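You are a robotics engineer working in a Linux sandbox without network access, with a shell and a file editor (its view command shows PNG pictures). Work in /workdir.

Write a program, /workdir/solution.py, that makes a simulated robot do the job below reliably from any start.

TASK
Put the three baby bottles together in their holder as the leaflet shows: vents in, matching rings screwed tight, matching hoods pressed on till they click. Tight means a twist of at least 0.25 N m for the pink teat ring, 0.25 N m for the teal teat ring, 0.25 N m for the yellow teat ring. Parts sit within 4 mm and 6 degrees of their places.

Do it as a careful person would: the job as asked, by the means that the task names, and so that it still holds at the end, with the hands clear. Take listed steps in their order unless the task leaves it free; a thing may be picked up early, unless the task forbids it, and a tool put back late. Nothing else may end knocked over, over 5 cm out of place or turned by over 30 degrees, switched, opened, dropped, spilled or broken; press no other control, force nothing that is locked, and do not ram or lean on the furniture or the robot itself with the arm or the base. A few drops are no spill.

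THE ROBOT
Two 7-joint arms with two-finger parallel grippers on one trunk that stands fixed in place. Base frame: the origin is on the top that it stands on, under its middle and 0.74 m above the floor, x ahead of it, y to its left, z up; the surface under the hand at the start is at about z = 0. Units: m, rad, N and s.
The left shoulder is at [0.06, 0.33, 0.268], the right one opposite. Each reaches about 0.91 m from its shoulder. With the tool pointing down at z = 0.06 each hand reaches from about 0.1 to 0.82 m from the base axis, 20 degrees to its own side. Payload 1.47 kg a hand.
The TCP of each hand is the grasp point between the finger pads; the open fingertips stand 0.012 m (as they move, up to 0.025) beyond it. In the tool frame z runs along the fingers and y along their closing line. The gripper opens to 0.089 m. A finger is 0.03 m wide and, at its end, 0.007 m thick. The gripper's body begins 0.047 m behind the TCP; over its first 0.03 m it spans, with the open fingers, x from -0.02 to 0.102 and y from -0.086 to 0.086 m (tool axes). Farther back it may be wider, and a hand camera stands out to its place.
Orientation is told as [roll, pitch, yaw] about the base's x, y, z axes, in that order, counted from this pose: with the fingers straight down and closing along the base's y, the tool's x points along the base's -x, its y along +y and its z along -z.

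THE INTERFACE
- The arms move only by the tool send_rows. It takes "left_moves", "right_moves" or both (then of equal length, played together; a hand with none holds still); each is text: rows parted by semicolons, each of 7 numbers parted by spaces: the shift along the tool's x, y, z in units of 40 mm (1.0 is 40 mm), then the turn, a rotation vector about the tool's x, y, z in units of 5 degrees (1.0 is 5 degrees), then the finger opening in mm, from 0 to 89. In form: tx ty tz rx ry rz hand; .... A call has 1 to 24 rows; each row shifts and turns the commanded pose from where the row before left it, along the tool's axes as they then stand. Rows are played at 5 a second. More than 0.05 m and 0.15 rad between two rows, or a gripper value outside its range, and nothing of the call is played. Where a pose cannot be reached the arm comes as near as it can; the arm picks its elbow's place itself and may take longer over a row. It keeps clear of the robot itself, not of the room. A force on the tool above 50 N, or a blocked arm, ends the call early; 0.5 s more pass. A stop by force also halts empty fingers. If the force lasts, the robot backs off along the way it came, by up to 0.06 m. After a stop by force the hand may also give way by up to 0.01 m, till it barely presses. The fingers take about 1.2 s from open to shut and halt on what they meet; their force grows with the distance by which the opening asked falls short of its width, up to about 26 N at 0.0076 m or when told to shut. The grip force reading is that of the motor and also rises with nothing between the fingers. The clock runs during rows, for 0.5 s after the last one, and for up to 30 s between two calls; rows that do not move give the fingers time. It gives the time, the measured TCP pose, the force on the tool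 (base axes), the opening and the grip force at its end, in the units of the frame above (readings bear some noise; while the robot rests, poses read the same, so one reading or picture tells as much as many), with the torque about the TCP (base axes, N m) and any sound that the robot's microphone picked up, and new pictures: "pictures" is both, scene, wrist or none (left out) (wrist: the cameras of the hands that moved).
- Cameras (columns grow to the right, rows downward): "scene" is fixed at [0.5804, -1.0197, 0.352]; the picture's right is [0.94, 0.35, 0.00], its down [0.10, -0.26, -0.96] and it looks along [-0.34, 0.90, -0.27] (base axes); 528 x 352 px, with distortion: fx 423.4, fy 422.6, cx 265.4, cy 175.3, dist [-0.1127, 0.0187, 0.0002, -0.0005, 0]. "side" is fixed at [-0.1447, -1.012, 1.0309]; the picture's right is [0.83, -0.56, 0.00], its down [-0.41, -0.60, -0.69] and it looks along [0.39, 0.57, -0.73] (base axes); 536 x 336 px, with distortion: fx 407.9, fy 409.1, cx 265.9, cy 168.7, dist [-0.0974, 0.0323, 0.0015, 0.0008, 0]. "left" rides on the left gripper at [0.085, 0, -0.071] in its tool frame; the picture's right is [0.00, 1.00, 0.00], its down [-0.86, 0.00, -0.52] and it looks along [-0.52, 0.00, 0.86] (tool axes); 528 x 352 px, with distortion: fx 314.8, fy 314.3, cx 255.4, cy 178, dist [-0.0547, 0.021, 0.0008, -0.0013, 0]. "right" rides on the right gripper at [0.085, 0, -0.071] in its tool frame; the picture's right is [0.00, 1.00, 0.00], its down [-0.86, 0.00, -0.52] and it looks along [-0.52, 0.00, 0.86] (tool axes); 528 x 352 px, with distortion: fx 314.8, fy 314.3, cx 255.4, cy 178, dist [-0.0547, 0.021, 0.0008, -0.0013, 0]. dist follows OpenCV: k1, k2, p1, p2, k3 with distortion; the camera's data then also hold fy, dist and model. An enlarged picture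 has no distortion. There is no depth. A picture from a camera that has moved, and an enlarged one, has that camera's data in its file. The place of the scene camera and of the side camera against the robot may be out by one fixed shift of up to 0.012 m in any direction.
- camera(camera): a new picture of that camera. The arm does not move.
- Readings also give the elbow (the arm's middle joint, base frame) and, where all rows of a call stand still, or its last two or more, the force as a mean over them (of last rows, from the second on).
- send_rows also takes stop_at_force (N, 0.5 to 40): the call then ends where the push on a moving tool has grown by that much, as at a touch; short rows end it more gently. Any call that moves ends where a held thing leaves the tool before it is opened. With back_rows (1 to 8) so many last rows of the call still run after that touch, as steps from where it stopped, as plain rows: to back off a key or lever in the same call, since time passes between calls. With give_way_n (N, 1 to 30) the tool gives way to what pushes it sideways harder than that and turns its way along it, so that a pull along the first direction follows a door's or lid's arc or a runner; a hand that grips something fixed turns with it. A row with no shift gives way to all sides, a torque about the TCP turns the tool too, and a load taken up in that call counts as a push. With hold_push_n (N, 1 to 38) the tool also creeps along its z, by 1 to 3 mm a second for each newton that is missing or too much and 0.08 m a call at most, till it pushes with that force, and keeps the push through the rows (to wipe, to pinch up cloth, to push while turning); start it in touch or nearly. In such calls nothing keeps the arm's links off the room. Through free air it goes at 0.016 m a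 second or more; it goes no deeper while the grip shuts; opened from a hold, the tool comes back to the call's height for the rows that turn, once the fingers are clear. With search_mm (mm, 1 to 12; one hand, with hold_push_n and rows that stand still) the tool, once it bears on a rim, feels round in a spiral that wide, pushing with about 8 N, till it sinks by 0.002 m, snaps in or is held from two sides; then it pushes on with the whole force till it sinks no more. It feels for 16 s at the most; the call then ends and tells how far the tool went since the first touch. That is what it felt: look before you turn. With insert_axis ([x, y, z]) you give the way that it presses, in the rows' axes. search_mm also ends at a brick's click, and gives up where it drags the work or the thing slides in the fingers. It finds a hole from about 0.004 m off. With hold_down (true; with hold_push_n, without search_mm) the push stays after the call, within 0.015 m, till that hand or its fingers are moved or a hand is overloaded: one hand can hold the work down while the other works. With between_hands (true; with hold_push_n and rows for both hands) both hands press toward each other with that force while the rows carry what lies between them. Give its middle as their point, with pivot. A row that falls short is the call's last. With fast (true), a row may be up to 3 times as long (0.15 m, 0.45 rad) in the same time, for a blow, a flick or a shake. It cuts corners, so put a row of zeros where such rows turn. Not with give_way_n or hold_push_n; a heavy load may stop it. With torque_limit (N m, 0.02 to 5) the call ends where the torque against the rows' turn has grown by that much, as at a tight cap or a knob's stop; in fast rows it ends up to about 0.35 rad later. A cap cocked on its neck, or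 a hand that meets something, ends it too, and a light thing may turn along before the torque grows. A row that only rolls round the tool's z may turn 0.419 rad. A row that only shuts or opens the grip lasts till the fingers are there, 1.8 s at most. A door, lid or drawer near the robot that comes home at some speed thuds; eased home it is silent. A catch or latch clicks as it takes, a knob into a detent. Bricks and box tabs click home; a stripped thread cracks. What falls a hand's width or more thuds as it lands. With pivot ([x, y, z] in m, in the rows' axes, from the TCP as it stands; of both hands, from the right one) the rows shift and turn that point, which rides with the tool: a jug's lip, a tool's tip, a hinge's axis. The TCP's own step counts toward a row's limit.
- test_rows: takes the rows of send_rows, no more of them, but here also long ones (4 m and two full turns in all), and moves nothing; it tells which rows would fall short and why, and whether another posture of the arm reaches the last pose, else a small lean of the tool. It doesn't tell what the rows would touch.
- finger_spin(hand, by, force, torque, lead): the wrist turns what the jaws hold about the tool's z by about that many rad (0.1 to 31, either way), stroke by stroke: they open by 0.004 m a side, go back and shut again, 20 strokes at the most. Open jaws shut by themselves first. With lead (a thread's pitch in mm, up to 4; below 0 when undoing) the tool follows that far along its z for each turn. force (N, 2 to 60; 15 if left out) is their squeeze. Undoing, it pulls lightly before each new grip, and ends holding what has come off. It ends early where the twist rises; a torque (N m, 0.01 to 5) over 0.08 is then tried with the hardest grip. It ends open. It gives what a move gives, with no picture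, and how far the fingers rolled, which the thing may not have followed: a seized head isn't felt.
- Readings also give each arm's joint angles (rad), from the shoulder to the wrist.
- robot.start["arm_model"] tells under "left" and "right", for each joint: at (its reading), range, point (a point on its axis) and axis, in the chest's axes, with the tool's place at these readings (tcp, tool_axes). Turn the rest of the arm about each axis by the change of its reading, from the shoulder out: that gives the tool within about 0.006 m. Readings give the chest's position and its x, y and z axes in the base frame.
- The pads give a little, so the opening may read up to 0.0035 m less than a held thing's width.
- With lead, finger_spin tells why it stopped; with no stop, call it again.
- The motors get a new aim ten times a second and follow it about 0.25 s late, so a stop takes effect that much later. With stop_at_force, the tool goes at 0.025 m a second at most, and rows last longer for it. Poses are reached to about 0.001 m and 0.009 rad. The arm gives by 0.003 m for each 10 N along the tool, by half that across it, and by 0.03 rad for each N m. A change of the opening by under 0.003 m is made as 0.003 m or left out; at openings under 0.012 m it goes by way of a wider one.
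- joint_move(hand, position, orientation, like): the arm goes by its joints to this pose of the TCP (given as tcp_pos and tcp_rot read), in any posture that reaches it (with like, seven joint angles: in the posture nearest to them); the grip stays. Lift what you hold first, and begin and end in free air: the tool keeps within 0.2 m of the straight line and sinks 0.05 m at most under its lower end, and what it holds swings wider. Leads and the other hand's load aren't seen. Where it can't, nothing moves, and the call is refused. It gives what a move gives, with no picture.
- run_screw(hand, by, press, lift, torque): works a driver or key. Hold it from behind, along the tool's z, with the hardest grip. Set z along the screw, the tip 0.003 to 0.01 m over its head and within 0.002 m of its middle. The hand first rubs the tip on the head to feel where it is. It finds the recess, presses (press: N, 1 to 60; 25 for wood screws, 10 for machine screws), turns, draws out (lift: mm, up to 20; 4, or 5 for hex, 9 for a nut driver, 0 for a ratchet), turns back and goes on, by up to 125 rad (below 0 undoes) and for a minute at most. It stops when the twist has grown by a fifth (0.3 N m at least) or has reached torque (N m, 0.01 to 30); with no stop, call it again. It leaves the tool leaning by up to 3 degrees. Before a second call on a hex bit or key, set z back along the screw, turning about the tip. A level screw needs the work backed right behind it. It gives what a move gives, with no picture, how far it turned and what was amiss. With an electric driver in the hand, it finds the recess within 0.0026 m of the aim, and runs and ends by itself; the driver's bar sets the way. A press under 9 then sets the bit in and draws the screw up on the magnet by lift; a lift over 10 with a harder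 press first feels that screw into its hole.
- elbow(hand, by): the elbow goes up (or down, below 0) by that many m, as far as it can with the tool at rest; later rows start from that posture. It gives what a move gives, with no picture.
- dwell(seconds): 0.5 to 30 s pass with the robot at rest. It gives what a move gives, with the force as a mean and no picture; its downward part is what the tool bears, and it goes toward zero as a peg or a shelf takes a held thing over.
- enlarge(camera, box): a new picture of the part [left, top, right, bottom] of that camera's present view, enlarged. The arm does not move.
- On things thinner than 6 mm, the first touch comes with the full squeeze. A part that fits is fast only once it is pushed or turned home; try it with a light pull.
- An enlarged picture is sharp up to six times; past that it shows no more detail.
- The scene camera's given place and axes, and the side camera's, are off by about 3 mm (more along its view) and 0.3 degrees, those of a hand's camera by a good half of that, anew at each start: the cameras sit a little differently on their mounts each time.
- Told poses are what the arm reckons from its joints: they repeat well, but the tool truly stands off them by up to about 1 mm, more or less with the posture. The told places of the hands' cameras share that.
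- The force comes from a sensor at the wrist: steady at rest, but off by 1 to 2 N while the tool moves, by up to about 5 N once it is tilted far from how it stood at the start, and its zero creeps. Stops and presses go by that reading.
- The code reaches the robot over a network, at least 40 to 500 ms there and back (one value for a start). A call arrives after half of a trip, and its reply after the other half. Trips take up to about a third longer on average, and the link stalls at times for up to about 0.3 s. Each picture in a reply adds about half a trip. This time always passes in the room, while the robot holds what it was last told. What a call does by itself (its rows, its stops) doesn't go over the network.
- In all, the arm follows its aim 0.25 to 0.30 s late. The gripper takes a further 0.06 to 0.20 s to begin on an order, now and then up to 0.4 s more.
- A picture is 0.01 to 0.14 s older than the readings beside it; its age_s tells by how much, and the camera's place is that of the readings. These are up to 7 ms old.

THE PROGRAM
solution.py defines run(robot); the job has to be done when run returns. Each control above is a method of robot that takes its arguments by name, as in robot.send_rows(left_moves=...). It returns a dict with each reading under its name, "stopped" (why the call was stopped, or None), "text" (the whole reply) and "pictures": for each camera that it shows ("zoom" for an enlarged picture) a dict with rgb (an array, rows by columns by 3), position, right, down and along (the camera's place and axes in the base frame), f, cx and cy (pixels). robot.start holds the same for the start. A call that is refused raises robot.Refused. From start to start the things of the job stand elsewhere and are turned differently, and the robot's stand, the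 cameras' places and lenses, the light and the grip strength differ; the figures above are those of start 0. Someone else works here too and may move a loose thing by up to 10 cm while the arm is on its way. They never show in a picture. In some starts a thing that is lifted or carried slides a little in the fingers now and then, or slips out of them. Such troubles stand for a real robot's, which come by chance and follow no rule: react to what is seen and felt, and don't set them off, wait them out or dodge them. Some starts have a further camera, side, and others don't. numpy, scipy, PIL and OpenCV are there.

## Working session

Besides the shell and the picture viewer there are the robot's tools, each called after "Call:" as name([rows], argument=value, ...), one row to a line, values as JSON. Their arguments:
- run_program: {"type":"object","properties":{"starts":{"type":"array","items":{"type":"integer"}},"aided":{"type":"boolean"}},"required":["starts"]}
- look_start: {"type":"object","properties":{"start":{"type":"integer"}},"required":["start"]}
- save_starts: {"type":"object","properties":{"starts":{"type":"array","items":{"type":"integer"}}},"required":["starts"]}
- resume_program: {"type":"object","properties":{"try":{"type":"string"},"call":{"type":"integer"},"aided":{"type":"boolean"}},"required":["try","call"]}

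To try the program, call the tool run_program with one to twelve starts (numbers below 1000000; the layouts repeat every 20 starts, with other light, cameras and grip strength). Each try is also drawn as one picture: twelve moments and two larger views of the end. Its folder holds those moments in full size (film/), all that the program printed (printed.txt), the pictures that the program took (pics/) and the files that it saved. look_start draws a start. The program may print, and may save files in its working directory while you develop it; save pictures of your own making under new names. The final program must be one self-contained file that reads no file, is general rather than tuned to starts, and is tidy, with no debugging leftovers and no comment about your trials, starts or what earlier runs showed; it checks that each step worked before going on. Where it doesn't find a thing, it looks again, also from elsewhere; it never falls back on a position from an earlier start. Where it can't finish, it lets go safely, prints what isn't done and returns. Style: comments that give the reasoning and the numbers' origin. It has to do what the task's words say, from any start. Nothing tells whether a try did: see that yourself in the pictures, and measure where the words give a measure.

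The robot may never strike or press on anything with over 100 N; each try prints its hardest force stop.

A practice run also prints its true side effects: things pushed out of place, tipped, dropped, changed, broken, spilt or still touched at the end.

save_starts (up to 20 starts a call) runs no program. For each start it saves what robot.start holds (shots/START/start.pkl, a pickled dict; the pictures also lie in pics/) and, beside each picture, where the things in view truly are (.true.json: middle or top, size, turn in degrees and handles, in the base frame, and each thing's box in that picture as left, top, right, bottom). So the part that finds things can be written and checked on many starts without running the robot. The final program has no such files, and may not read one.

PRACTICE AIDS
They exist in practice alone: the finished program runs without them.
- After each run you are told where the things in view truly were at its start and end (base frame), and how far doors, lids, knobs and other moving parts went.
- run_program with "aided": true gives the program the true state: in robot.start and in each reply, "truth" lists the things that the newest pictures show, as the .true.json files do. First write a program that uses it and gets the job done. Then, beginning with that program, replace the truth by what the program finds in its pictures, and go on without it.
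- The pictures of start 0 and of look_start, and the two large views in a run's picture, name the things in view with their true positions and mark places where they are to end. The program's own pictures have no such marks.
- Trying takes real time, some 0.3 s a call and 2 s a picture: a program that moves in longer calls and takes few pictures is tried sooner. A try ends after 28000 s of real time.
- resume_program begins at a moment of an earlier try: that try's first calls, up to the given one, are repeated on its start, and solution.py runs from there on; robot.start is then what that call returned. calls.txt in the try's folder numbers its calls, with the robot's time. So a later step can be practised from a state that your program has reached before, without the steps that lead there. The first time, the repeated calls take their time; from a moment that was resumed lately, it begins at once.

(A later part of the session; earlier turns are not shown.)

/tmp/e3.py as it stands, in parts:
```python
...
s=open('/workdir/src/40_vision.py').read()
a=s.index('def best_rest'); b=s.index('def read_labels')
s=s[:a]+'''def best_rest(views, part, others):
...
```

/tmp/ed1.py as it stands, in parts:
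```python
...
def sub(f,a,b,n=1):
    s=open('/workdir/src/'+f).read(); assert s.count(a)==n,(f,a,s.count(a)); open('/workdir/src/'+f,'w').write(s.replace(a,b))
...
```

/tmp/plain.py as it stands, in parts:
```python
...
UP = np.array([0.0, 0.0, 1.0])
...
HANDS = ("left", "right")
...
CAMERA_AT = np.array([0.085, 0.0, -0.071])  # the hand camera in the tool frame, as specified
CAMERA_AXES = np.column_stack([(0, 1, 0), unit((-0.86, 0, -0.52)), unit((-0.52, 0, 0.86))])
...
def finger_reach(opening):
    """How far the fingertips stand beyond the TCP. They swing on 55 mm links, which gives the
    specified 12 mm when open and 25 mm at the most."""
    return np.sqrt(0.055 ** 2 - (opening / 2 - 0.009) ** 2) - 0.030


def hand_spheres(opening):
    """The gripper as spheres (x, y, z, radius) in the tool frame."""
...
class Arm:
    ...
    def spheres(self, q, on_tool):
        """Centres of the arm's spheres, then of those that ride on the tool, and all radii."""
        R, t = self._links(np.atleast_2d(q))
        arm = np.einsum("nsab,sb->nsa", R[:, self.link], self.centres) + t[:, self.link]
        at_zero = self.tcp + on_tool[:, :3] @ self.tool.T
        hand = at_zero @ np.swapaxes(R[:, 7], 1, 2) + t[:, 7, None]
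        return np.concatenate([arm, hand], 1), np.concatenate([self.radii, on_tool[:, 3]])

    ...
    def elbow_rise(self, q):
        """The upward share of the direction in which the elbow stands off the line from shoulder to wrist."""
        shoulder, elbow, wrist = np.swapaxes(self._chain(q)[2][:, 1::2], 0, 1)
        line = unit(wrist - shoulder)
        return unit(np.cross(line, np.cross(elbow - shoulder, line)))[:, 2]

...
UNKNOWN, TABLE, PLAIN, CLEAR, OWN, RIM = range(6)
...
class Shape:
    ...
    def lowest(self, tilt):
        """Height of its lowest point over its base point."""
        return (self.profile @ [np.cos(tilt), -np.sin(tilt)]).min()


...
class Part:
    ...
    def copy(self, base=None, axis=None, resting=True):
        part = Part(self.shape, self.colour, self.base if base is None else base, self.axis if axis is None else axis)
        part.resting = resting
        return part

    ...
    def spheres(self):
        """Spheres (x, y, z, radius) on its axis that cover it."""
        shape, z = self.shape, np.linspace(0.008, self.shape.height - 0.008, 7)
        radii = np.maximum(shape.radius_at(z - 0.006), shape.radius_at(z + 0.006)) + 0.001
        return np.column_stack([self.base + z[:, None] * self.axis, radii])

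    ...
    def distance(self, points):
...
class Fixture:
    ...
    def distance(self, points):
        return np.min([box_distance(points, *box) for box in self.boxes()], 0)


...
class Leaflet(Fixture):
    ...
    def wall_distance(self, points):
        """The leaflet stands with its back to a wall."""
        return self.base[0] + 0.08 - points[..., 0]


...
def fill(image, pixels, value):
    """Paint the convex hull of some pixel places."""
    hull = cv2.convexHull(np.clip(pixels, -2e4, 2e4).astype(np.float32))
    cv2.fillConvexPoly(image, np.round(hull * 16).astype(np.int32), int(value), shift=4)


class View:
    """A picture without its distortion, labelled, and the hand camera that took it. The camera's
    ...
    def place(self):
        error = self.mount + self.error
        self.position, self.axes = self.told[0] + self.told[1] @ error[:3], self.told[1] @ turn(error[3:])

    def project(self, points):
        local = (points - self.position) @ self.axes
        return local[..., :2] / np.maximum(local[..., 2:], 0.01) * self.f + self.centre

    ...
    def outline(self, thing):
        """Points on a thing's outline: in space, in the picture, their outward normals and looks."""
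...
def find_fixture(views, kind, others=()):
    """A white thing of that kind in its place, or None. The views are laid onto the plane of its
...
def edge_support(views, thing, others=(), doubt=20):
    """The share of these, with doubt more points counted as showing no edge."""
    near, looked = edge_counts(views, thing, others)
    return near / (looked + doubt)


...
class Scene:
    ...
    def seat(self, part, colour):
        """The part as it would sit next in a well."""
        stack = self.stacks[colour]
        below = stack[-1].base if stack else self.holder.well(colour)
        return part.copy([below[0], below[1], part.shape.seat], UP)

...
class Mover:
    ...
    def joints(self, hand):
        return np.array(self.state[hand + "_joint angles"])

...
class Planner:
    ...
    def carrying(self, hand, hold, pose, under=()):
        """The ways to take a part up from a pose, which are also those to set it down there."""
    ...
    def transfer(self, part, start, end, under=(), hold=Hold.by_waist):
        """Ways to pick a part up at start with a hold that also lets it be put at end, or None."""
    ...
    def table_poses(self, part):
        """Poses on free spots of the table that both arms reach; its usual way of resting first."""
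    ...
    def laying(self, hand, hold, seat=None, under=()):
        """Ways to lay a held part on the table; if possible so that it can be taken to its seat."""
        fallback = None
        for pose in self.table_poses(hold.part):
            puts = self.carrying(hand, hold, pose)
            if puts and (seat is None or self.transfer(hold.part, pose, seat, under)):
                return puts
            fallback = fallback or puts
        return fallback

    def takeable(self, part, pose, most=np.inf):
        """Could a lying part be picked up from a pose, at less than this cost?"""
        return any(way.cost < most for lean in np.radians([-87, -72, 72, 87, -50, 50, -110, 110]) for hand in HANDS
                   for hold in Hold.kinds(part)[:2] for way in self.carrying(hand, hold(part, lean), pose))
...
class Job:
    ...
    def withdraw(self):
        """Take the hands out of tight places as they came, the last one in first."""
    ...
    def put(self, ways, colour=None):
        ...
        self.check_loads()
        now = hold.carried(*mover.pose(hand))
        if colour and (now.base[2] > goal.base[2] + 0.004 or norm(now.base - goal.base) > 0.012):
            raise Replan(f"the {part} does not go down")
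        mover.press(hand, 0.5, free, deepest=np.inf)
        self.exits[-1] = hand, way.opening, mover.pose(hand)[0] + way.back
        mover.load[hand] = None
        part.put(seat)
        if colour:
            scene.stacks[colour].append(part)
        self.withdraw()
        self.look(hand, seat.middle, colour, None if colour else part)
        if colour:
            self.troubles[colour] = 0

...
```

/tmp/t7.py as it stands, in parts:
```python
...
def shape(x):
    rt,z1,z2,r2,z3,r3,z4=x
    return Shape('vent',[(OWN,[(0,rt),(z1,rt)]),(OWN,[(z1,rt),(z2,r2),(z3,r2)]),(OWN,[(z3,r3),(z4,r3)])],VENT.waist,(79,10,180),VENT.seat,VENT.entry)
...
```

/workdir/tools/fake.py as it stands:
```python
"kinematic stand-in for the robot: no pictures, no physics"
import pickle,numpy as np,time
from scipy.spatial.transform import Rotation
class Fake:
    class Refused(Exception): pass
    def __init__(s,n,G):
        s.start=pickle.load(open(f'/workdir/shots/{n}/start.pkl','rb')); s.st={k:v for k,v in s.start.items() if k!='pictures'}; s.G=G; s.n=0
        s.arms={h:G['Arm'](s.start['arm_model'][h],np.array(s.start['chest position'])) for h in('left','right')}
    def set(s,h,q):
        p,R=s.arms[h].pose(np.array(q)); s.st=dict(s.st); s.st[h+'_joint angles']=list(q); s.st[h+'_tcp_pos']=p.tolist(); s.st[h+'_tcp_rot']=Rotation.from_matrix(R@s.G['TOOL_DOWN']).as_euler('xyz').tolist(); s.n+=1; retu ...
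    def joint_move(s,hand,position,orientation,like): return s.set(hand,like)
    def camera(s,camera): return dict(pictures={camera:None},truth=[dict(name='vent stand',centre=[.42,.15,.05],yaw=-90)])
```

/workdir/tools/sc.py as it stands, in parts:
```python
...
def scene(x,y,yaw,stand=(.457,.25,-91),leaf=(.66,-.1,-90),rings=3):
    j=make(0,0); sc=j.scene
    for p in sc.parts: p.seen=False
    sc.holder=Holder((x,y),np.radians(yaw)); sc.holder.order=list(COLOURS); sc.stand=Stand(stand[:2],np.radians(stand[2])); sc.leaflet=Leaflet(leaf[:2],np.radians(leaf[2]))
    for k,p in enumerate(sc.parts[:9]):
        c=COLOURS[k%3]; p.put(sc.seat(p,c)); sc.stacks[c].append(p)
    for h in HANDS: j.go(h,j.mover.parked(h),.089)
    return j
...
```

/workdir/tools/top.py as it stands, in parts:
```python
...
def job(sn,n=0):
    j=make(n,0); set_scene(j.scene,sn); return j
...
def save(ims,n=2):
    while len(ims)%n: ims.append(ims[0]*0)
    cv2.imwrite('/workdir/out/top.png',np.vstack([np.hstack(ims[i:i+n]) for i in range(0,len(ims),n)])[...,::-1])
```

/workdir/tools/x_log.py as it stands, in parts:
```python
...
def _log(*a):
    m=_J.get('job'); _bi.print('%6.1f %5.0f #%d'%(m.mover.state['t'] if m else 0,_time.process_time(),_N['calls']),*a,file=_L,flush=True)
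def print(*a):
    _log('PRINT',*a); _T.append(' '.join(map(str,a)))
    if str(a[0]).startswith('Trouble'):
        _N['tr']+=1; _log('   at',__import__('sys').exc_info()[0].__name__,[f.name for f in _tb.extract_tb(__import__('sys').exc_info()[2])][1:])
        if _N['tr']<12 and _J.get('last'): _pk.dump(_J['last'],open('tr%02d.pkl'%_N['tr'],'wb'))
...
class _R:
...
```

View /tmp/diff.png

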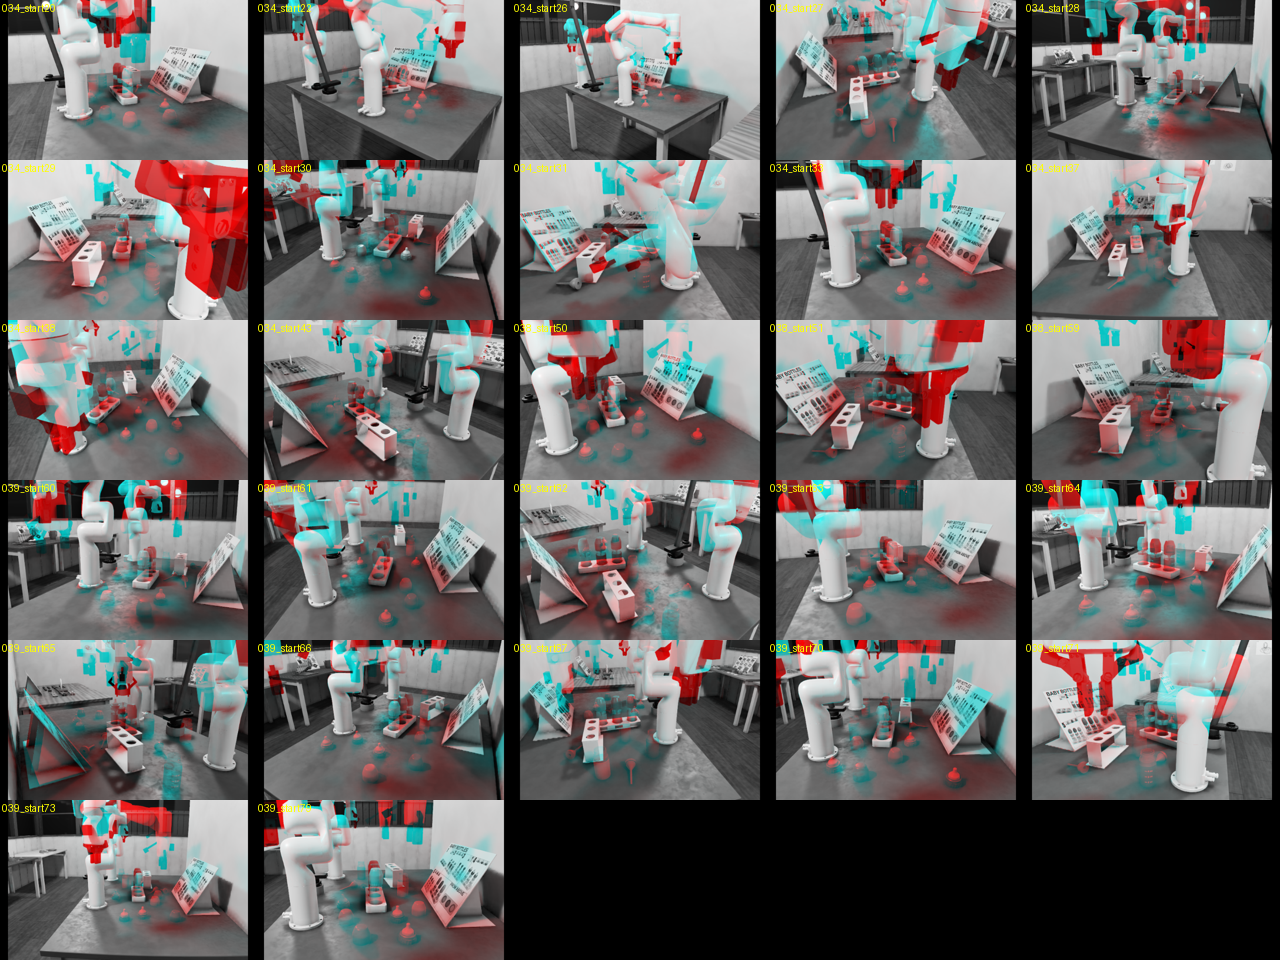

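```bash
cd /workdir; cat > /tmp/l65.py <<'EOF'
import sys,json,glob; sys.path.insert(0,'/tmp')
from plain import *
from PIL import Image
np.set_printoptions(precision=4,suppress=True,linewidth=200)
def load(f):
    d=json.load(open(f[:-4]+'.json')); d['rgb']=np.array(Image.open(f).convert('RGB'))
    A=np.column_stack([d['right'],d['down'],d['along']]); R=Rotation.from_matrix(A@CAMERA_AXES.T).as_matrix(); p=np.array(d['position'])-R@CAMERA_AT
    return d,p,R
fs=sorted(f for f in glob.glob('/workdir/runs/039_start65/pics/*.png') if not f.split('/')[-1].startswith('000'))[:10]
print([f.split('/')[-1] for f in fs])
V=[]
for f in fs:
    d,p,R=load(f); v=View(d,p,R,np.zeros(6)); op=.089
    pad, tip = op / 2 - 0.001, finger_reach(op) + 0.0015
    for side in (-1, 1):
        finger = [(x, side * (pad + out), tip - back) for x in (-0.0165, 0.0165) for out, back in ((0, 0), (0.01, 0), (0, 0.07), (0.02, 0.04), (0.04, 0.07))]
        fill(v.labels, v.project(p + finger @ R.T), UNKNOWN)
    V.append(v)
L=find_fixture(V,Leaflet); print(L and (L.base,np.degrees(L.yaw),edge_support(V,L)))
T=Leaflet((.625,-.078),np.radians(-85)); print('true',edge_support(V,T))
ims=[]
for v in V:
    im=v.image.astype(np.uint8).copy()
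    for t,c in ((L,(255,0,0)),(T,(0,0,255))):
        if t:
            pts=v.outline(t)[1]
            for q in pts: cv2.circle(im,tuple(q.round().astype(int).tolist()),1,c,-1)
    ims.append(cv2.resize(im,(396,264)))
ims+= [ims[0]*0]*2
Image.fromarray(np.vstack([np.hstack(ims[i:i+3]) for i in range(0,12,3)])).save('/tmp/l65.png')
EOF
OMP_NUM_THREADS=1 python3 /tmp/l65.py; awk '$2>700 && $2<945' runs/039_start65/calls.txt | awk '{printf "%s:%s:%s ", $1,$2,substr($4,1,1)}'
```

```text
['005_right.png', '007_right.png', '010_right.png', '013_right.png', '015_right.png', '021_left.png', '023_left.png', '026_left.png', '029_left.png', '031_left.png']
(array([ 0.6276, -0.0755,  0.    ]), np.float64(-85.34364474923825), np.float64(0.8155619596541787))
true 0.5754985754985755
361:701.5:s 362:702.5:s 363:703.5:s 364:704.4:s 365:709.1:s 366:711.3:s 367:715.7:s 368:716.6:s 369:717.6:s 370:719.5:s 371:720.4:s 372:721.3:s 373:726.1:s 374:728.3:s 375:732.6:s 376:734.7:s 377:735.6:s 378:736.6:s 379:737.5:s 380:742.3:s 381:743.2:s 382:744.2:s 383:745.1:s 384:746.5:s 385:747.8:s 386:749.0:s 387:750.4:s 388:751.7:s 389:753.6:s 390:757.6:j 391:760.4:j 392:761.5:s 393:763.9:j 394:764.8:s 395:765.0:c 396:766.5:s 397:766.8:c 398:768.8:s 399:771.9:s 400:774.2:s 401:776.3:s 402:778.7:j 403:779.6:s 404:779.8:c 405:781.2:s 406:781.4:c 407:782.6:s 408:784.9:s 409:786.2:s 410:787.2:s 411:788.1:s 412:789.5:s 413:790.4:s 414:791.4:s 415:792.9:s 416:794.2:s 417:795.5:s 418:795.8:c 419:803.3:j 420:805.1:s 421:806.2:s 422:808.8:j 423:811.3:j 424:819.9:j 425:823.1:j 426:824.0:s 427:825.8:s 428:828.1:j 429:830.6:j 430:833.1:j 431:834.1:s 432:834.3:c 433:836.2:s 434:836.5:c 435:837.6:s 436:840.8:s 437:842.9:s 438:843.9:s 439:844.1:c 440:845.5:s 441:845.7:c 442:846.9:s 443:850.0:s 444:852.3:s 445:853.2:s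 446:854.2:s 447:855.1:s 448:856.1:s 449:860.4:s 450:862.6:s 451:866.5:s 452:868.6:s 453:869.7:s 454:870.7:s 455:871.6:s 456:872.6:s 457:876.9:s 458:878.7:s 459:882.6:s 460:884.7:s 461:885.6:s 462:886.6:s 463:887.5:s 464:891.9:s 465:893.7:s 466:897.6:s 467:898.6:s 468:899.5:s 469:901.6:s 470:902.7:s 471:903.7:s 472:904.6:s 473:909.0:s 474:911.0:s 475:915.0:s 476:917.0:s 477:918.0:s 478:919.0:s 479:919.9:s 480:926.6:s 481:928.6:s 482:932.6:s 483:934.6:s 484:935.8:s 485:936.7:s 486:937.7:s 487:940.2:s 488:941.2:s 489:942.1:s 490:943.5:s 491:944.8:s 
```

View /tmp/l65.png

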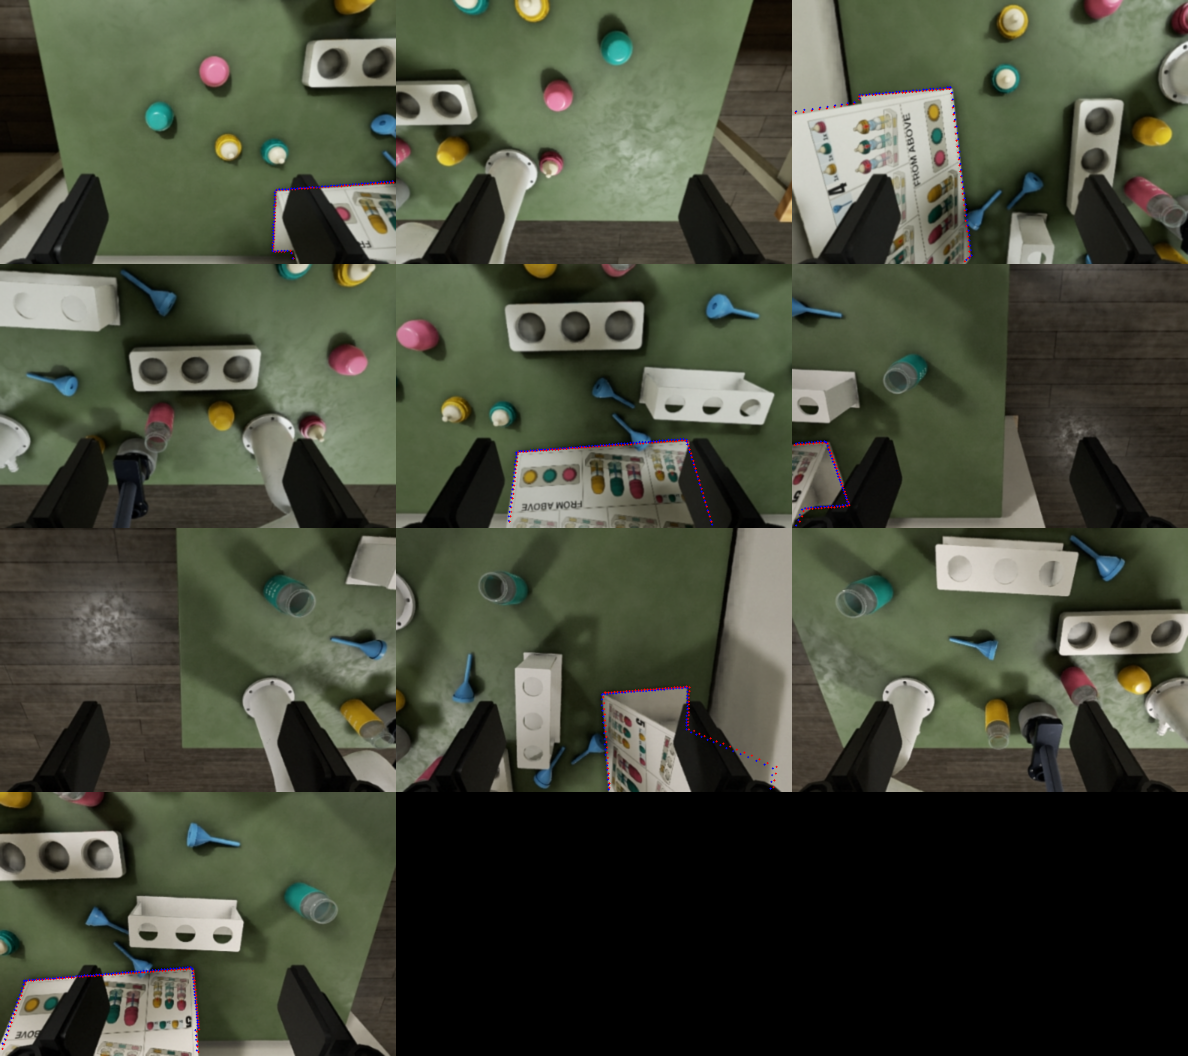

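```bash
cd /workdir; cat > /tmp/e52.py <<'EOF'
import sys,re
sys.path.insert(0,'/tmp')
from ed1 import sub
sub('70_plans.py','''        """Ways to lay a held part on the table; if possible so that it can be taken to its seat."""
        fallback = None
        for pose in self.table_poses(hold.part):
            puts = self.carrying(hand, hold, pose)
            if puts and (seat is None or self.transfer(hold.part, pose, seat, under)):
                return puts
            fallback = fallback or puts
        return fallback
''','''        """Ways to lay a held part on the table; if possible so that it can be taken to its seat.
        One that has slid deeper between the fingers is let go as much higher as they then need."""
        for rise in (0, 0.005, 0.01, 0.015, 0.025):
            fallback = None
            for pose in self.table_poses(hold.part):
                puts = self.carrying(hand, hold, pose.copy(pose.base + UP * rise))
                if puts and (seat is None or self.transfer(hold.part, pose, seat, under)):
                    return puts
                fallback = fallback or puts
            if fallback:
                return fallback
''')
sub('80_job.py','''        if colour:
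            scene.stacks[colour].append(part)
        self.withdraw()
''','''        if colour:
            scene.stacks[colour].append(part)
        else:
            part.base[2] = -part.shape.lowest(part.tilt)
        self.withdraw()
''')
EOF
python3 /tmp/e52.py; cat > /tmp/leaf.py <<'EOF'

_g0=_R.__getattr__
def _g1(s,n):
    f=_g0(s,n)
    def g(**a):
        m=_J['job'].mover; q0={h:m.joints(h) for h in HANDS}; t0=m.state['t']
        d=f(**a)
        if n in('joint_move','send_rows') and 600<d['t']<1000:
            h=a.get('hand') or ('left' if 'left_moves' in a else 'right'); q1=np.array(d[h+'_joint angles'])
            if np.abs(q1-q0[h]).max()>.05 and (n=='joint_move' or h=='left'):
                T=[t for t in s.r.camera(camera='scene').get('truth') or() if t['name']=='leaflet']
                _log('  LEAF',n,h,'dt %.1f'%(d['t']-t0),q0[h].round(3).tolist(),q1.round(3).tolist(),np.round(a.get('like',0),3).tolist(),T and (T[0]['centre'],T[0]['yaw']))
        return d
    return g
_R.__getattr__=_g1
EOF
tools/build.sh; cp solution.py /tmp/plain.py; tools/build.sh tools/x_log.py /tmp/keep.py /tmp/leaf.py
```

```text
(no output)
```

Call:
run_program(starts=[65], aided=true)

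```text
start 65: the program ran to its end; ended at 1201 s after 683 calls; force stops 0; side effects: none; picture: runs/040_start65/film.png
truly, at the start (base frame, m): bottle holder middle [0.243, -0.146, 0.016], turned -89.0 degrees; pink bottle middle [0.126, -0.07, 0.059], turned -7.0 degrees; vent tube middle [0.394, -0.057, 0.013], turned -34.0 degrees; teal bottle middle [0.329, 0.35, 0.059], turned 161.0 degrees; vent tube middle [0.214, 0.166, 0.013], turned -11.0 degrees; yellow bottle middle [0.031, 0.109, 0.059], turned -173.0 degrees; vent tube middle [0.475, -0.025, 0.013], turned -5.0 degrees; pink teat ring middle [0.088, -0.431, 0.031], turned -138.0 degrees; pink bottle hood middle [0.261, -0.458, 0.026], turned -81.0 degrees; teal teat ring middle [0.438, -0.315, 0.031], turned -55.0 degrees; teal bottle hood middle [0.354, -0.571, 0.026], turned 59.0 degrees; yellow teat ring middle [0.427, -0.42, 0.031], turned -108.0 degrees; yellow bottle hood middle [0.127, -0.208, 0.026], turned -135.0 degrees; vent stand middle [0.376, 0.108, 0.052], turned -93.0 degrees; leaflet middle [0.625, -0.078, 0.133], turned -85.0 degrees
truly, at the end (base frame, m): bottle holder middle [0.243, -0.146, 0.016], turned -89.0 degrees; pink bottle middle [0.243, -0.06, 0.067], turned 22.0 degrees; vent tube middle [0.244, -0.146, 0.083], turned -90.0 degrees; teal bottle middle [0.244, -0.146, 0.067], turned 85.0 degrees; vent tube middle [0.242, -0.061, 0.083], turned -89.0 degrees; yellow bottle middle [0.246, -0.232, 0.067], turned -6.0 degrees; vent tube middle [0.246, -0.232, 0.083], turned -164.0 degrees; pink teat ring middle [0.243, -0.06, 0.143], turned 170.0 degrees; pink bottle hood middle [0.243, -0.06, 0.155], turned 8.0 degrees; teal teat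 ring middle [0.244, -0.146, 0.143], turned 162.0 degrees; teal bottle hood middle [0.244, -0.146, 0.155], turned 163.0 degrees; yellow teat ring middle [0.246, -0.232, 0.143], turned 127.0 degrees; yellow bottle hood middle [0.246, -0.232, 0.155], turned -136.0 degrees
t=1201 cpu=149 calls=643 pics=104 All three bottles are put together.
```

```bash
cd /workdir; grep -v "    rows" runs/040_start65/log.txt | awk '$1>590' | cut -c1-290 | grep -v "look " | head -110; diff <(awk '{print $1,$4}' runs/039_start65/calls.txt) <(awk '{print $1,$4}' runs/040_start65/calls.txt) | head -5
```

```text
 594.2    95 #304 put right teal teat ring lean 0 cost 0.1 at [ 0.2433 -0.1478  0.1431] teal
 597.3    96 #307    load teal teat ring moved [-0.   0.6 -0. ] 1.0 deg sup 0.72 err [ 0.3 -0.  -0.8] tilt 1/0
 599.0    96 #309    load teal teat ring moved [-0.   0.1  0.2] 0.3 deg sup 0.75 err [ 0.1 -0.8  0.1] tilt 1/1
 613.8   104 #322 screw teal teat ring
 624.6   104 #325   LEAF joint_move right dt 1.2 [0.747, -0.791, 0.028, 2.662, 0.019, 1.258, -0.045] [0.792, -0.775, -0.01, 2.651, -0.003, 1.264, -0.283] [0.783, -0.773, -0.0, 2.65, 0.0, 1.264, -0.286] ([0.625, -0.078, 0.133], -85.0)
 625.8   104 #326   LEAF joint_move left dt 3.2 [-1.306, -0.353, -0.035, 2.051, -0.012, 1.442, -0.103] [-0.494, 0.07, 0.171, 1.491, 0.4, 1.709, 0.41] [-0.359, 0.066, 0.03, 1.493, 0.408, 1.709, 0.403] ([0.625, -0.078, 0.133], -85.0)
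 629.0   104 #327   LEAF joint_move left dt 3.2 [-0.494, 0.07, 0.171, 1.491, 0.4, 1.709, 0.41] [0.562, 0.489, 0.141, 0.935, 0.81, 1.967, 0.915] [0.588, 0.485, 0.095, 0.934, 0.828, 1.976, 0.91] ([0.625, -0.078, 0.133], -85.0)
 632.2   104 #328   LEAF joint_move left dt 2.2 [0.562, 0.489, 0.141, 0.935, 0.81, 1.967, 0.915] [0.651, 1.201, 0.171, 0.501, 0.639, 2.173, 0.967] [0.682, 1.188, 0.043, 0.512, 0.741, 2.188, 0.938] ([0.625, -0.078, 0.133], -85.0)
 634.4   104 #328 approach left teal bottle lean -60 cost 1.9 at [ 0.2522 -0.1472  0.071 ]
 635.7   104 #331   LEAF send_rows left dt 2.4 [0.651, 1.199, 0.171, 0.501, 0.639, 2.173, 0.967] [0.766, 0.974, 0.021, 1.141, 0.682, 1.827, 0.695] 0 ([0.625, -0.078, 0.133], -85.0)
 639.8   105 #334   LEAF send_rows left dt 3.2 [0.77, 0.967, 0.021, 1.161, 0.682, 1.813, 0.689] [0.827, 0.883, 0.038, 1.401, 0.707, 1.653, 0.637] 0 ([0.625, -0.078, 0.133], -85.0)
 645.4   105 #335 approach right teal teat ring lean 0 cost 0.3 at [ 0.2435 -0.1474  0.1431]
 733.1   105 #380   LEAF send_rows left dt 1.4 [0.829, 0.883, 0.038, 1.398, 0.703, 1.655, 0.639] [0.756, 0.977, 0.037, 1.134, 0.667, 1.826, 0.703] 0 ([0.625, -0.078, 0.133], -85.0)
 734.5   105 #381   LEAF send_rows left dt 2.2 [0.756, 0.977, 0.037, 1.134, 0.667, 1.826, 0.703] [0.668, 1.274, 0.138, 0.361, 0.686, 2.227, 1.011] 0 ([0.625, -0.078, 0.133], -85.0)
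 736.7   106 #381 pick right yellow teat ring lean 0 cost 0.1 at [ 0.4276 -0.4202  0.0246] 
 736.7   106 #382   LEAF joint_move left dt 3.7 [0.668, 1.274, 0.138, 0.361, 0.686, 2.227, 1.011] [-0.333, 0.463, 0.054, 1.203, 0.347, 1.838, 1.007] [-0.341, 0.462, 0.069, 1.205, 0.343, 1.834, 1.011] ([0.643, -0.062, 0.133], -89.0)
 740.4   106 #383   LEAF joint_move left dt 3.1 [-0.333, 0.463, 0.054, 1.203, 0.347, 1.838, 1.007] [-1.311, -0.351, -0.028, 2.049, -0.012, 1.438, 1.023] [-1.35, -0.35, 0.0, 2.05, 0.0, 1.44, 1.011] ([0.643, -0.062, 0.133], -89.0)
 745.0   106 #385   LEAF joint_move right dt 2.1 [0.433, -0.801, 0.278, 2.641, 0.209, 1.297, 1.052] [-0.22, -0.206, -0.024, 2.477, -0.003, 0.873, 0.002] [-0.24, -0.209, -0.0, 2.481, 0.0, 0.87, -0.0] ([0.643, -0.062, 0.133], -89.0)
 747.1   106 #385 approach right yellow teat ring lean 0 cost 0.1 at [ 0.4276 -0.4202  0.0246]
 760.5   109 #393 put right yellow teat ring lean 0 cost 0.3 at [ 0.2453 -0.2333  0.1431] yellow
 760.5   109 #394   LEAF joint_move right dt 2.4 [-0.211, -0.258, -0.03, 2.435, -0.01, 0.967, 0.007] [0.478, -0.998, 0.0, 2.831, 0.002, 1.311, -0.333] [0.481, -0.999, -0.0, 2.832, 0.0, 1.309, -0.326] ([0.643, -0.062, 0.133], -89.0)
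 764.2   109 #396    load yellow teat ring moved [-0.1  0.5 -0.5] 0.7 deg sup 0.78 err [ 0.   0.1 -0.4] tilt 1/0
 765.8   109 #398    load yellow teat ring moved [ 0.1  0.1 -0.2] 0.3 deg sup 0.82 err [ 0.6 -0.2 -0.2] tilt 0/1
 780.0   114 #410 screw yellow teat ring
 780.0   114 #411   LEAF joint_move right dt 8.1 [0.476, -1.021, 0.003, 2.765, 0.009, 1.377, -0.333] [-1.365, -0.349, 0.009, 2.049, 0.005, 1.44, -0.342] [-1.35, -0.35, 0.0, 2.05, 0.0, 1.44, -0.333] []
 791.5   114 #414   LEAF joint_move left dt 3.2 [-1.311, -0.353, -0.031, 2.053, -0.012, 1.44, 1.021] [-0.192, 0.026, 0.147, 1.766, -0.01, 1.346, 1.15] [-0.03, 0.033, -0.015, 1.756, -0.006, 1.352, 1.147] []
 794.7   114 #415   LEAF joint_move left dt 3.7 [-0.192, 0.026, 0.147, 1.766, -0.01, 1.346, 1.15] [1.234, 0.415, 0.024, 1.464, -0.014, 1.26, 1.285] [1.252, 0.418, 0.0, 1.459, -0.0, 1.264, 1.273] []
 798.4   120 #416   LEAF joint_move left dt 9.6 [1.234, 0.415, 0.024, 1.464, -0.014, 1.26, 1.285] [0.065, 0.035, -0.11, 1.756, -0.005, 1.349, 1.285] [-0.058, 0.033, 0.012, 1.757, -0.007, 1.35, 1.285] []
 808.0   120 #417   LEAF joint_move left dt 3.7 [0.065, 0.035, -0.11, 1.756, -0.005, 1.349, 1.285] [-1.374, -0.347, 0.021, 2.046, 0.009, 1.445, 1.278] [-1.35, -0.35, 0.0, 2.05, 0.0, 1.44, 1.285] []
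 814.7   120 #420   LEAF joint_move right dt 3.0 [-1.363, -0.349, 0.009, 2.049, 0.005, 1.44, -0.34] [-0.272, 0.147, -0.054, 2.138, 0.396, 1.841, 0.332] [-0.229, 0.147, -0.095, 2.137, 0.401, 1.844, 0.332] ([0.643, -0.062, 0.133], -89.0)
 817.7   120 #421   LEAF joint_move left dt 2.8 [-1.374, -0.347, 0.019, 2.046, 0.007, 1.445, 1.276] [-0.227, 0.035, 0.183, 1.754, -0.003, 1.354, 1.283] [-0.061, 0.036, 0.01, 1.753, 0.003, 1.354, 1.275] ([0.643, -0.062, 0.133], -89.0)
 820.5   120 #422   LEAF joint_move left dt 3.7 [-0.227, 0.035, 0.183, 1.754, -0.003, 1.354, 1.283] [1.234, 0.415, 0.024, 1.463, -0.012, 1.262, 1.285] [1.252, 0.418, 0.0, 1.459, -0.0, 1.264, 1.273] ([0.643, -0.062, 0.133], -89.0)
 824.2   120 #422 approach right yellow bottle lean -60 cost 1.5 at [ 0.2523 -0.2392  0.071 ]
 835.0   121 #429 approach left yellow teat ring lean 0 cost 0.9 at [ 0.2461 -0.2332  0.1431]
 836.0   121 #432   LEAF send_rows left dt 1.5 [1.234, 0.415, 0.024, 1.463, -0.012, 1.262, 1.285] [1.232, 0.429, 0.026, 1.531, -0.014, 1.182, 1.286] 0 ([0.643, -0.062, 0.133], -89.0)
 839.3   121 #435   LEAF send_rows left dt 3.9 [1.232, 0.431, 0.028, 1.543, -0.014, 1.166, 1.288] [1.23, 0.487, 0.031, 1.632, -0.019, 1.021, 1.293] 0 ([0.643, -0.062, 0.133], -89.0)
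 848.7   121 #440   LEAF send_rows left dt 4.3 [1.225, 0.489, 0.038, 1.63, -0.024, 1.025, 1.258] [0.976, 0.513, 0.34, 1.627, -0.195, 1.037, -0.346] 0 ([0.643, -0.062, 0.133], -89.0)
 855.5   121 #442   LEAF send_rows left dt 4.0 [0.972, 0.511, 0.342, 1.632, -0.194, 1.033, -0.347] [1.197, 0.492, 0.068, 1.632, -0.033, 1.019, 1.297] 0 ([0.643, -0.062, 0.133], -89.0)
 864.0   121 #446   LEAF send_rows left dt 4.4 [1.194, 0.492, 0.073, 1.63, -0.04, 1.023, 1.267] [0.949, 0.522, 0.374, 1.628, -0.22, 1.035, -0.333] 0 ([0.643, -0.062, 0.133], -89.0)
 870.9   121 #448   LEAF send_rows left dt 3.9 [0.946, 0.518, 0.375, 1.634, -0.216, 1.03, -0.337] [1.178, 0.496, 0.094, 1.634, -0.054, 1.016, 1.309] 0 ([0.643, -0.062, 0.133], -89.0)
 880.0   121 #453   LEAF send_rows left dt 4.4 [1.173, 0.497, 0.099, 1.628, -0.058, 1.021, 1.279] [0.925, 0.527, 0.403, 1.632, -0.237, 1.03, -0.33] 0 ([0.643, -0.062, 0.133], -89.0)
 886.7   121 #455   LEAF send_rows left dt 3.9 [0.923, 0.525, 0.405, 1.635, -0.236, 1.03, -0.332] [1.159, 0.497, 0.117, 1.639, -0.068, 1.009, 1.319] 0 ([0.643, -0.062, 0.133], -89.0)
 896.8   121 #461   LEAF send_rows left dt 4.4 [1.152, 0.497, 0.124, 1.627, -0.072, 1.025, 1.283] [0.908, 0.531, 0.426, 1.63, -0.246, 1.035, -0.321] 0 ([0.643, -0.062, 0.133], -89.0)
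 903.5   121 #463   LEAF send_rows left dt 4.0 [0.906, 0.531, 0.426, 1.628, -0.246, 1.037, -0.323] [1.138, 0.501, 0.14, 1.632, -0.07, 1.018, 1.314] 0 ([0.643, -0.062, 0.133], -89.0)
 912.9   121 #468   LEAF send_rows left dt 6.7 [1.136, 0.499, 0.141, 1.634, -0.08, 1.016, 1.293] [0.894, 0.539, 0.443, 1.627, -0.262, 1.037, -0.312] 0 ([0.643, -0.062, 0.133], -89.0)
 922.1   121 #470   LEAF send_rows left dt 4.0 [0.892, 0.539, 0.445, 1.628, -0.26, 1.038, -0.318] [1.129, 0.501, 0.152, 1.634, -0.087, 1.012, 1.333] 0 ([0.643, -0.062, 0.133], -89.0)
 932.3   121 #476   LEAF send_rows left dt 2.5 [1.124, 0.504, 0.159, 1.63, -0.093, 1.018, 1.297] [1.019, 0.513, 0.286, 1.634, -0.164, 1.021, 0.616] 0 ([0.643, -0.062, 0.133], -89.0)
 938.4   121 #480   LEAF send_rows left dt 1.3 [1.009, 0.515, 0.297, 1.634, -0.171, 1.019, 0.559] [1.005, 0.449, 0.314, 1.525, -0.145, 1.19, 0.543] 0 ([0.643, -0.062, 0.133], -89.0)
 939.7   121 #481   LEAF send_rows left dt 1.5 [1.005, 0.449, 0.314, 1.525, -0.145, 1.19, 0.543] [1.007, 0.435, 0.318, 1.461, -0.138, 1.269, 0.538] 0 ([0.643, -0.062, 0.133], -89.0)
 946.0   122 #484 pick right pink hood lean 0 cost 0.4 at [ 0.262  -0.4574  0.0258] 
 946.0   122 #485   LEAF joint_move left dt 3.8 [1.007, 0.435, 0.318, 1.461, -0.138, 1.271, 0.538] [-0.141, 0.047, 0.131, 1.749, -0.068, 1.36, 0.543] [-0.172, 0.043, 0.159, 1.756, -0.069, 1.356, 0.538] ([0.643, -0.062, 0.133], -89.0)
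 949.8   122 #486   LEAF joint_move left dt 3.3 [-0.141, 0.047, 0.131, 1.749, -0.068, 1.36, 0.543] [-1.311, -0.349, -0.031, 2.049, -0.012, 1.438, 0.548] [-1.35, -0.35, 0.0, 2.05, 0.0, 1.44, 0.538] ([0.643, -0.062, 0.133], -89.0)
 954.8   122 #488   LEAF joint_move right dt 2.0 [-0.265, 0.145, -0.059, 2.136, 0.396, 1.841, 0.332] [-0.553, -0.792, -0.009, 2.896, -0.007, 1.035, -0.058] [-0.562, -0.792, 0.0, 2.897, 0.0, 1.037, -0.06] []
 956.8   122 #488 approach right pink hood lean 0 cost 0.4 at [ 0.262  -0.4574  0.0258]
 968.5   123 #496 put right pink hood lean 0 cost 0.1 at [ 0.2408 -0.0631  0.1558] pink
 968.5   123 #497   LEAF joint_move right dt 3.1 [-0.545, -0.836, -0.024, 2.826, -0.019, 1.15, -0.052] [0.946, -0.506, 0.028, 2.522, 0.012, 1.126, -0.103] [0.976, -0.507, -0.0, 2.521, 0.0, 1.127, -0.093] ([0.643, -0.062, 0.133], -89.0)
 972.9   123 #499    load pink hood moved [ 0.1  0.4 -0.1] 0.4 deg sup 0.70 err [ 0.4 -0.2  0.5] tilt 0/0
 975.3   123 #501    load pink hood moved [-0.   0.1 -0.8] 0.0 deg sup 0.58 err [0.5 0.  0.3] tilt 0/1
 983.1   126 #507 click pink hood
 988.2   126 #509   LEAF joint_move right dt 1.2 [0.925, -0.513, 0.044, 2.452, 0.021, 1.208, -0.11] [0.948, -0.534, 0.023, 2.309, 0.009, 1.365, -0.103] [0.975, -0.532, -0.0, 2.308, 0.0, 1.366, -0.093] []
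 989.4   126 #509 approach right pink hood lean 0 cost 0.6 at [ 0.2416 -0.062   0.2114]
1013.0   127 #530 pick right teal hood lean 0 cost 0.1 at [ 0.3552 -0.5704  0.0258] 
1018.9   127 #532 approach right teal hood lean 0 cost 0.1 at [ 0.3552 -0.5704  0.0258]
1030.7   128 #540 put right teal hood lean 0 cost 0.1 at [ 0.2437 -0.1478  0.1558] teal
1034.6   128 #543    load teal hood moved [-0.5  0.5 -0.1] 0.5 deg sup 0.64 err [-0.2  0.2  1.3] tilt 0/0
1036.3   128 #545    load teal hood moved [ 0.2  0.  -0.7] 2.0 deg sup 0.57 err [0.6 0.3 0.9] tilt 2/0
1044.4   132 #551 click teal hood
1051.1   132 #553 approach right teal hood lean 0 cost 0.6 at [ 0.2446 -0.1476  0.2114]
1070.6   139 #570 pick right yellow hood lean 30 cost 0.9 at [ 0.1282 -0.2059  0.03  ] 
1083.1   139 #572 approach right yellow hood lean 30 cost 0.9 at [ 0.1282 -0.2059  0.03  ]
1094.4   140 #580 put right yellow hood lean 30 cost 0.4 at [ 0.2435 -0.2314  0.16  ] yellow
1097.4   140 #583    load yellow hood moved [0.  0.5 0.2] 0.4 deg sup 0.56 err [-1.1  0.6  0.3] tilt 0/0
1099.7   140 #585    load yellow hood moved [-0.7  0.   0.4] 0.4 deg sup 0.51 err [-0.3  0.5 -0.7] tilt 0/1
1115.3   143 #598 click yellow hood
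1124.3   143 #600 approach right yellow hood lean 0 cost 0.7 at [ 0.2445 -0.2322  0.2114]
1145.7   144 #619 survey
1190.9   149 #641   surveyed 10 unseen [] {'pink': 4, 'teal': 4, 'yellow': 4} ['yellow', 'teal', 'pink']
1190.9   149 #641   err [ 0.8 -0.4] dyaw 0.5 ['[0.3 0.1 0. ] tilt 0/0', '[ 1.2 -0.1  0. ] tilt 0/0', '[0.8 0.2 0. ] tilt 0/0', '[1.3 1.1 0.4] tilt 0/0', '[ 1.2 -0.1  0.4] tilt 0/0', '[0.8 0.2 0.4] tilt 0/0', '[0.3 0.1 0.8] tilt 0/0', '[ 1.2 -0.1  0.8] tilt 0/0', '[0.8 0.2 0.8] tilt 0/0', '
1201.1   149 #643 PRINT All three bottles are put together.
90,94c90,94
< 90 send_rows
< 91 camera
< 92 send_rows
< 93 camera
```

```bash
cd /workdir; cat tools/pl.py | head -60; grep -n "survey" runs/040_start65/log.txt | cut -c1-200; cat > /tmp/k65.py <<'EOF'
import sys; sys.path.insert(0,'/workdir/tools')
from top import *
import glob
fs=sorted(glob.glob('/workdir/runs/040_start65/v*.pkl'))
for f in fs:
    D=pickle.load(open(f,'rb'))
    if D['state']['t']>640: break
print(f,D['scene']['fix'])
j=job(D['scene'],5); m=j.mover; sc=j.scene
a=np.array([0.668, 1.274, 0.138, 0.361, 0.686, 2.227, 1.011]); b=np.array([-0.341, 0.462, 0.069, 1.205, 0.343, 1.834, 1.011])
q=np.linspace(a,b,21); arm=m.arms['left']; S=hand_spheres(0.068)
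c,r=arm.spheres(q,S); T=Leaflet((.625,-.078),np.radians(-85))
g=T.distance(c)-r; p,R=arm.pose(q); print(arm.elbow_rise(q))
for k in range(21): i=g[k].argmin(); print(k,p[k],'gap %.3f'%g[k,i],i,c[k,i],'wall %.3f'%(sc.leaflet.wall_distance(c[k])-r).min())
EOF
OMP_NUM_THREADS=1 python3 /tmp/k65.py
```

```text
"offline test of Job.step on random layouts (kinematics only): pl.py first last [drop probability]"
import sys,time,shutil,importlib,os; sys.path.insert(0,'/workdir/tools'); sys.path.insert(0,'/tmp')
import plain as S
from plain import *
from fake import Fake
class F(Fake):
    def send_rows(s,**a):
        h='left' if 'left_moves' in a else 'right'; s.st=dict(s.st); s.st[h+'_opening']=float(a[h+'_moves'].split()[-1])/1e3; return s.st
def free(sc,part,gap):
    z=np.linspace(.004,part.shape.height-.008,30); sp=np.column_stack([part.base+z[:,None]*part.axis,part.shape.radius_at(z)]); feet=np.array([[.06,.33,0],[.06,-.33,0]])
    return (sc.distance(sp[:,:3],[part])-sp[:,3]).min()>gap and (norm((sp[:,None,:3]-feet)[...,:2])-sp[:,3:]).min()>.075+gap
def layout(sc,g):
    sc.leaflet=Leaflet((g.uniform(.56,.70),g.uniform(-.24,.14)),np.radians(g.uniform(-96,-84)))
    while 1:
        sc.holder=sc.stand=None
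        h=Holder((g.uniform(.13,.39),g.uniform(-.2,.15)),np.radians(g.choice([90,-90])+g.normal()*6 if g.random()<.5 else g.uniform(-180,180)))
        st=Stand((g.uniform(.31,.47),g.uniform(.1,.4)),np.radians(g.uniform(-107,-82)))
        P=np.vstack([p for _,p in h.pieces()]+[h.to_world([[x,y,.01] for x in(-.06,0,.06) for y in(-.04,.04)])])
        if sc.distance(P).min()>.04 and st.distance(P).min()>.04 and sc.distance(np.vstack([p for _,p in st.pieces()])).min()>.03 and norm((P[:,None]-[[.06,.33,0],[.06,-.33,0]])[...,:2]).min()>.12: break
    sc.holder,sc.stand=h,st; h.order=list(COLOURS)
    for p in sc.parts:
        box={BOTTLE:(.03,.49,-.19,.55),VENT:(.11,.56,-.17,.57)}.get(p.shape,(.07,.58,-.58,.05))
        while 1:
            c=p.rested(p.shape.rests[0],g.uniform(0,7),np.array([g.uniform(*box[:2]),g.uniform(*box[2:]),0]))
            if free(sc,c,.025): p.put(c); break
class J(Job):
    def go(s,h,q,op): s.mover.robot.set(h,q); s.mover.robot.st[h+'_opening']=s.mover.asked[h]=op; s.mover.state=s.mover.robot.st; s.mover.aim[h]=s.mover.pose(h)
    def note(s,k,w): s.o.append('%s%s%d/%.1f'%(k,w.hand[0].upper(),round(np.degrees(w.hold.lean)),w.cost))
    def pick(s,ways):
        w=s.reach(ways); s.note(w.hold.shape.name[0]+':',w); s.go(w.hand,w.q_lifted,w.hold.width); part=w.hold.part; part.seen=False
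        if s.g.random()<s.drop:
            for _ in range(999):
                c=part.rested(s.g.choice([r for r in part.shape.rests if not(part.shape is VENT and r<.5)]),s.g.uniform(0,7),(part.middle+(s.scene.holder.base-part.middle)*s.g.random()+s.g.normal(size=3)*.07)*[1,1,0])
                if free(s.scene,c,-.001) and c.middle[0]>-.05: part.put(c); s.o.append('DROP%d%s'%(np.degrees(c.tilt),c.middle[:2].round(2))); s.troubles.update([s.well]); return
        s.mover.load[w.hand]=w.hold
    def push(s,ways):
        w=s.reach(ways); s.note('PUSH',w); s.go(w.hand,w.q[-1],w.opening); w.hold.part.base=w.hold.part.base+w.lift[1]-.01*unit(w.lift[1]); s.o.append('(%.2f)'%norm(w.lift[-1][:2])); s.troubles.update([s.well])
    def put(s,ways,colour=None):
        w=s.reach(ways,True); s.note('>' if colour else '>TABLE',w); s.mover.load[w.hand]=None; s.go(w.hand,w.q[-1],w.opening); p=w.hold.part
        p.put(s.scene.seat(p,colour) if colour else w.part)
        if colour: s.scene.stacks[colour].append(p); s.troubles[colour]=0
    def screw(s,plans,ring):
        w,L,st=s.take_places(plans); s.o.append('S%.2f'%L); ring.base[2]=RING_HOME
    def click(s,ways,hood): s.reach(ways)
    def make_room(s,pl,w): s.o.append('ROOM(%s)'%w); Job.make_room(s,pl,w)
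def make(n,drop):
    j=J(F(n%20,vars(S))); j.mover.robot.st['stopped']=None; j.g=np.random.default_rng(n); j.drop=drop; layout(j.scene,j.g); j.eyes.survey=lambda:None; j.o=[]; j.mishaps=Trouble
    S.print=lambda *a:j.o.append('!'+a[0][9:]); return j
if __name__=='__main__':
  for n in range(int(sys.argv[1]),int(sys.argv[2])):
    j=make(n,float(sys.argv[3])); t=time.process_time(); j.work(); h=j.scene.holder
    print(n,'OK' if all(j.stage(c)==4 for c in COLOURS) else 'FAIL','%ds'%(time.process_time()-t),h.base[:2].round(2),round(np.degrees(h.yaw)),' '.join(j.o),flush=True)
1:   0.0     1 #0 survey
2:  91.5    27 #29   surveyed 11 unseen [] {'pink': 0, 'teal': 0, 'yellow': 0} ['yellow', 'teal', 'pink']
629:1145.7   144 #619 survey
630:1190.9   149 #641   surveyed 10 unseen [] {'pink': 4, 'teal': 4, 'yellow': 4} ['yellow', 'teal', 'pink']
/workdir/runs/040_start65/v052.pkl [(array([ 0.243, -0.147,  0.   ]), np.float64(1.5924106364504056)), (array([0.375, 0.107, 0.   ]), np.float64(1.5193174932848823)), (array([ 0.628, -0.076,  0.   ]), np.float64(-1.4928775345603682))]
[-0.981  0.983  0.977  0.974  0.971  0.968  0.964  0.96   0.956  0.951  0.946  0.941  0.935  0.929  0.923  0.917  0.91   0.903  0.895  0.888  0.88 ]
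0 [ 0.364 -0.146  0.2  ] gap 0.093 26 [ 0.58  -0.047  0.318] wall 0.085
1 [ 0.39  -0.13   0.207] gap 0.085 26 [ 0.596 -0.02   0.33 ] wall 0.063
2 [ 0.415 -0.113  0.213] gap 0.077 29 [ 0.619 -0.087  0.347] wall 0.042
3 [ 0.438 -0.094  0.219] gap 0.063 98 [ 0.556 -0.069  0.19 ] wall 0.024
4 [ 0.461 -0.073  0.225] gap 0.049 98 [ 0.578 -0.041  0.199] wall 0.007
5 [ 0.482 -0.05   0.231] gap 0.036 98 [ 0.597 -0.011  0.209] wall -0.008
6 [ 0.502 -0.026  0.237] gap 0.025 98 [0.615 0.02  0.218] wall -0.021
7 [ 0.52  -0.001  0.243] gap 0.015 98 [0.63  0.052 0.227] wall -0.031
8 [0.536 0.026 0.249] gap 0.007 98 [0.644 0.086 0.236] wall -0.040
9 [0.55  0.053 0.255] gap 0.001 98 [0.655 0.12  0.245] wall -0.046
10 [0.563 0.082 0.261] gap 0.005 98 [0.663 0.155 0.255] wall -0.050
11 [0.574 0.111 0.266] gap 0.034 98 [0.669 0.19  0.264] wall -0.052
12 [0.582 0.142 0.272] gap 0.045 77 [0.649 0.119 0.293] wall -0.051
13 [0.589 0.172 0.277] gap 0.043 77 [0.657 0.153 0.299] wall -0.048
14 [0.593 0.203 0.283] gap 0.062 77 [0.662 0.188 0.305] wall -0.044
15 [0.596 0.235 0.288] gap 0.089 53 [0.624 0.207 0.278] wall -0.037
16 [0.596 0.266 0.293] gap 0.114 52 [0.622 0.233 0.289] wall -0.028
17 [0.594 0.297 0.298] gap 0.142 52 [0.622 0.266 0.293] wall -0.016
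18 [0.59  0.328 0.303] gap 0.173 48 [0.615 0.295 0.293] wall -0.003
19 [0.584 0.359 0.307] gap 0.204 48 [0.61  0.328 0.297] wall 0.011
20 [0.576 0.389 0.312] gap 0.236 48 [0.604 0.359 0.301] wall 0.028
```

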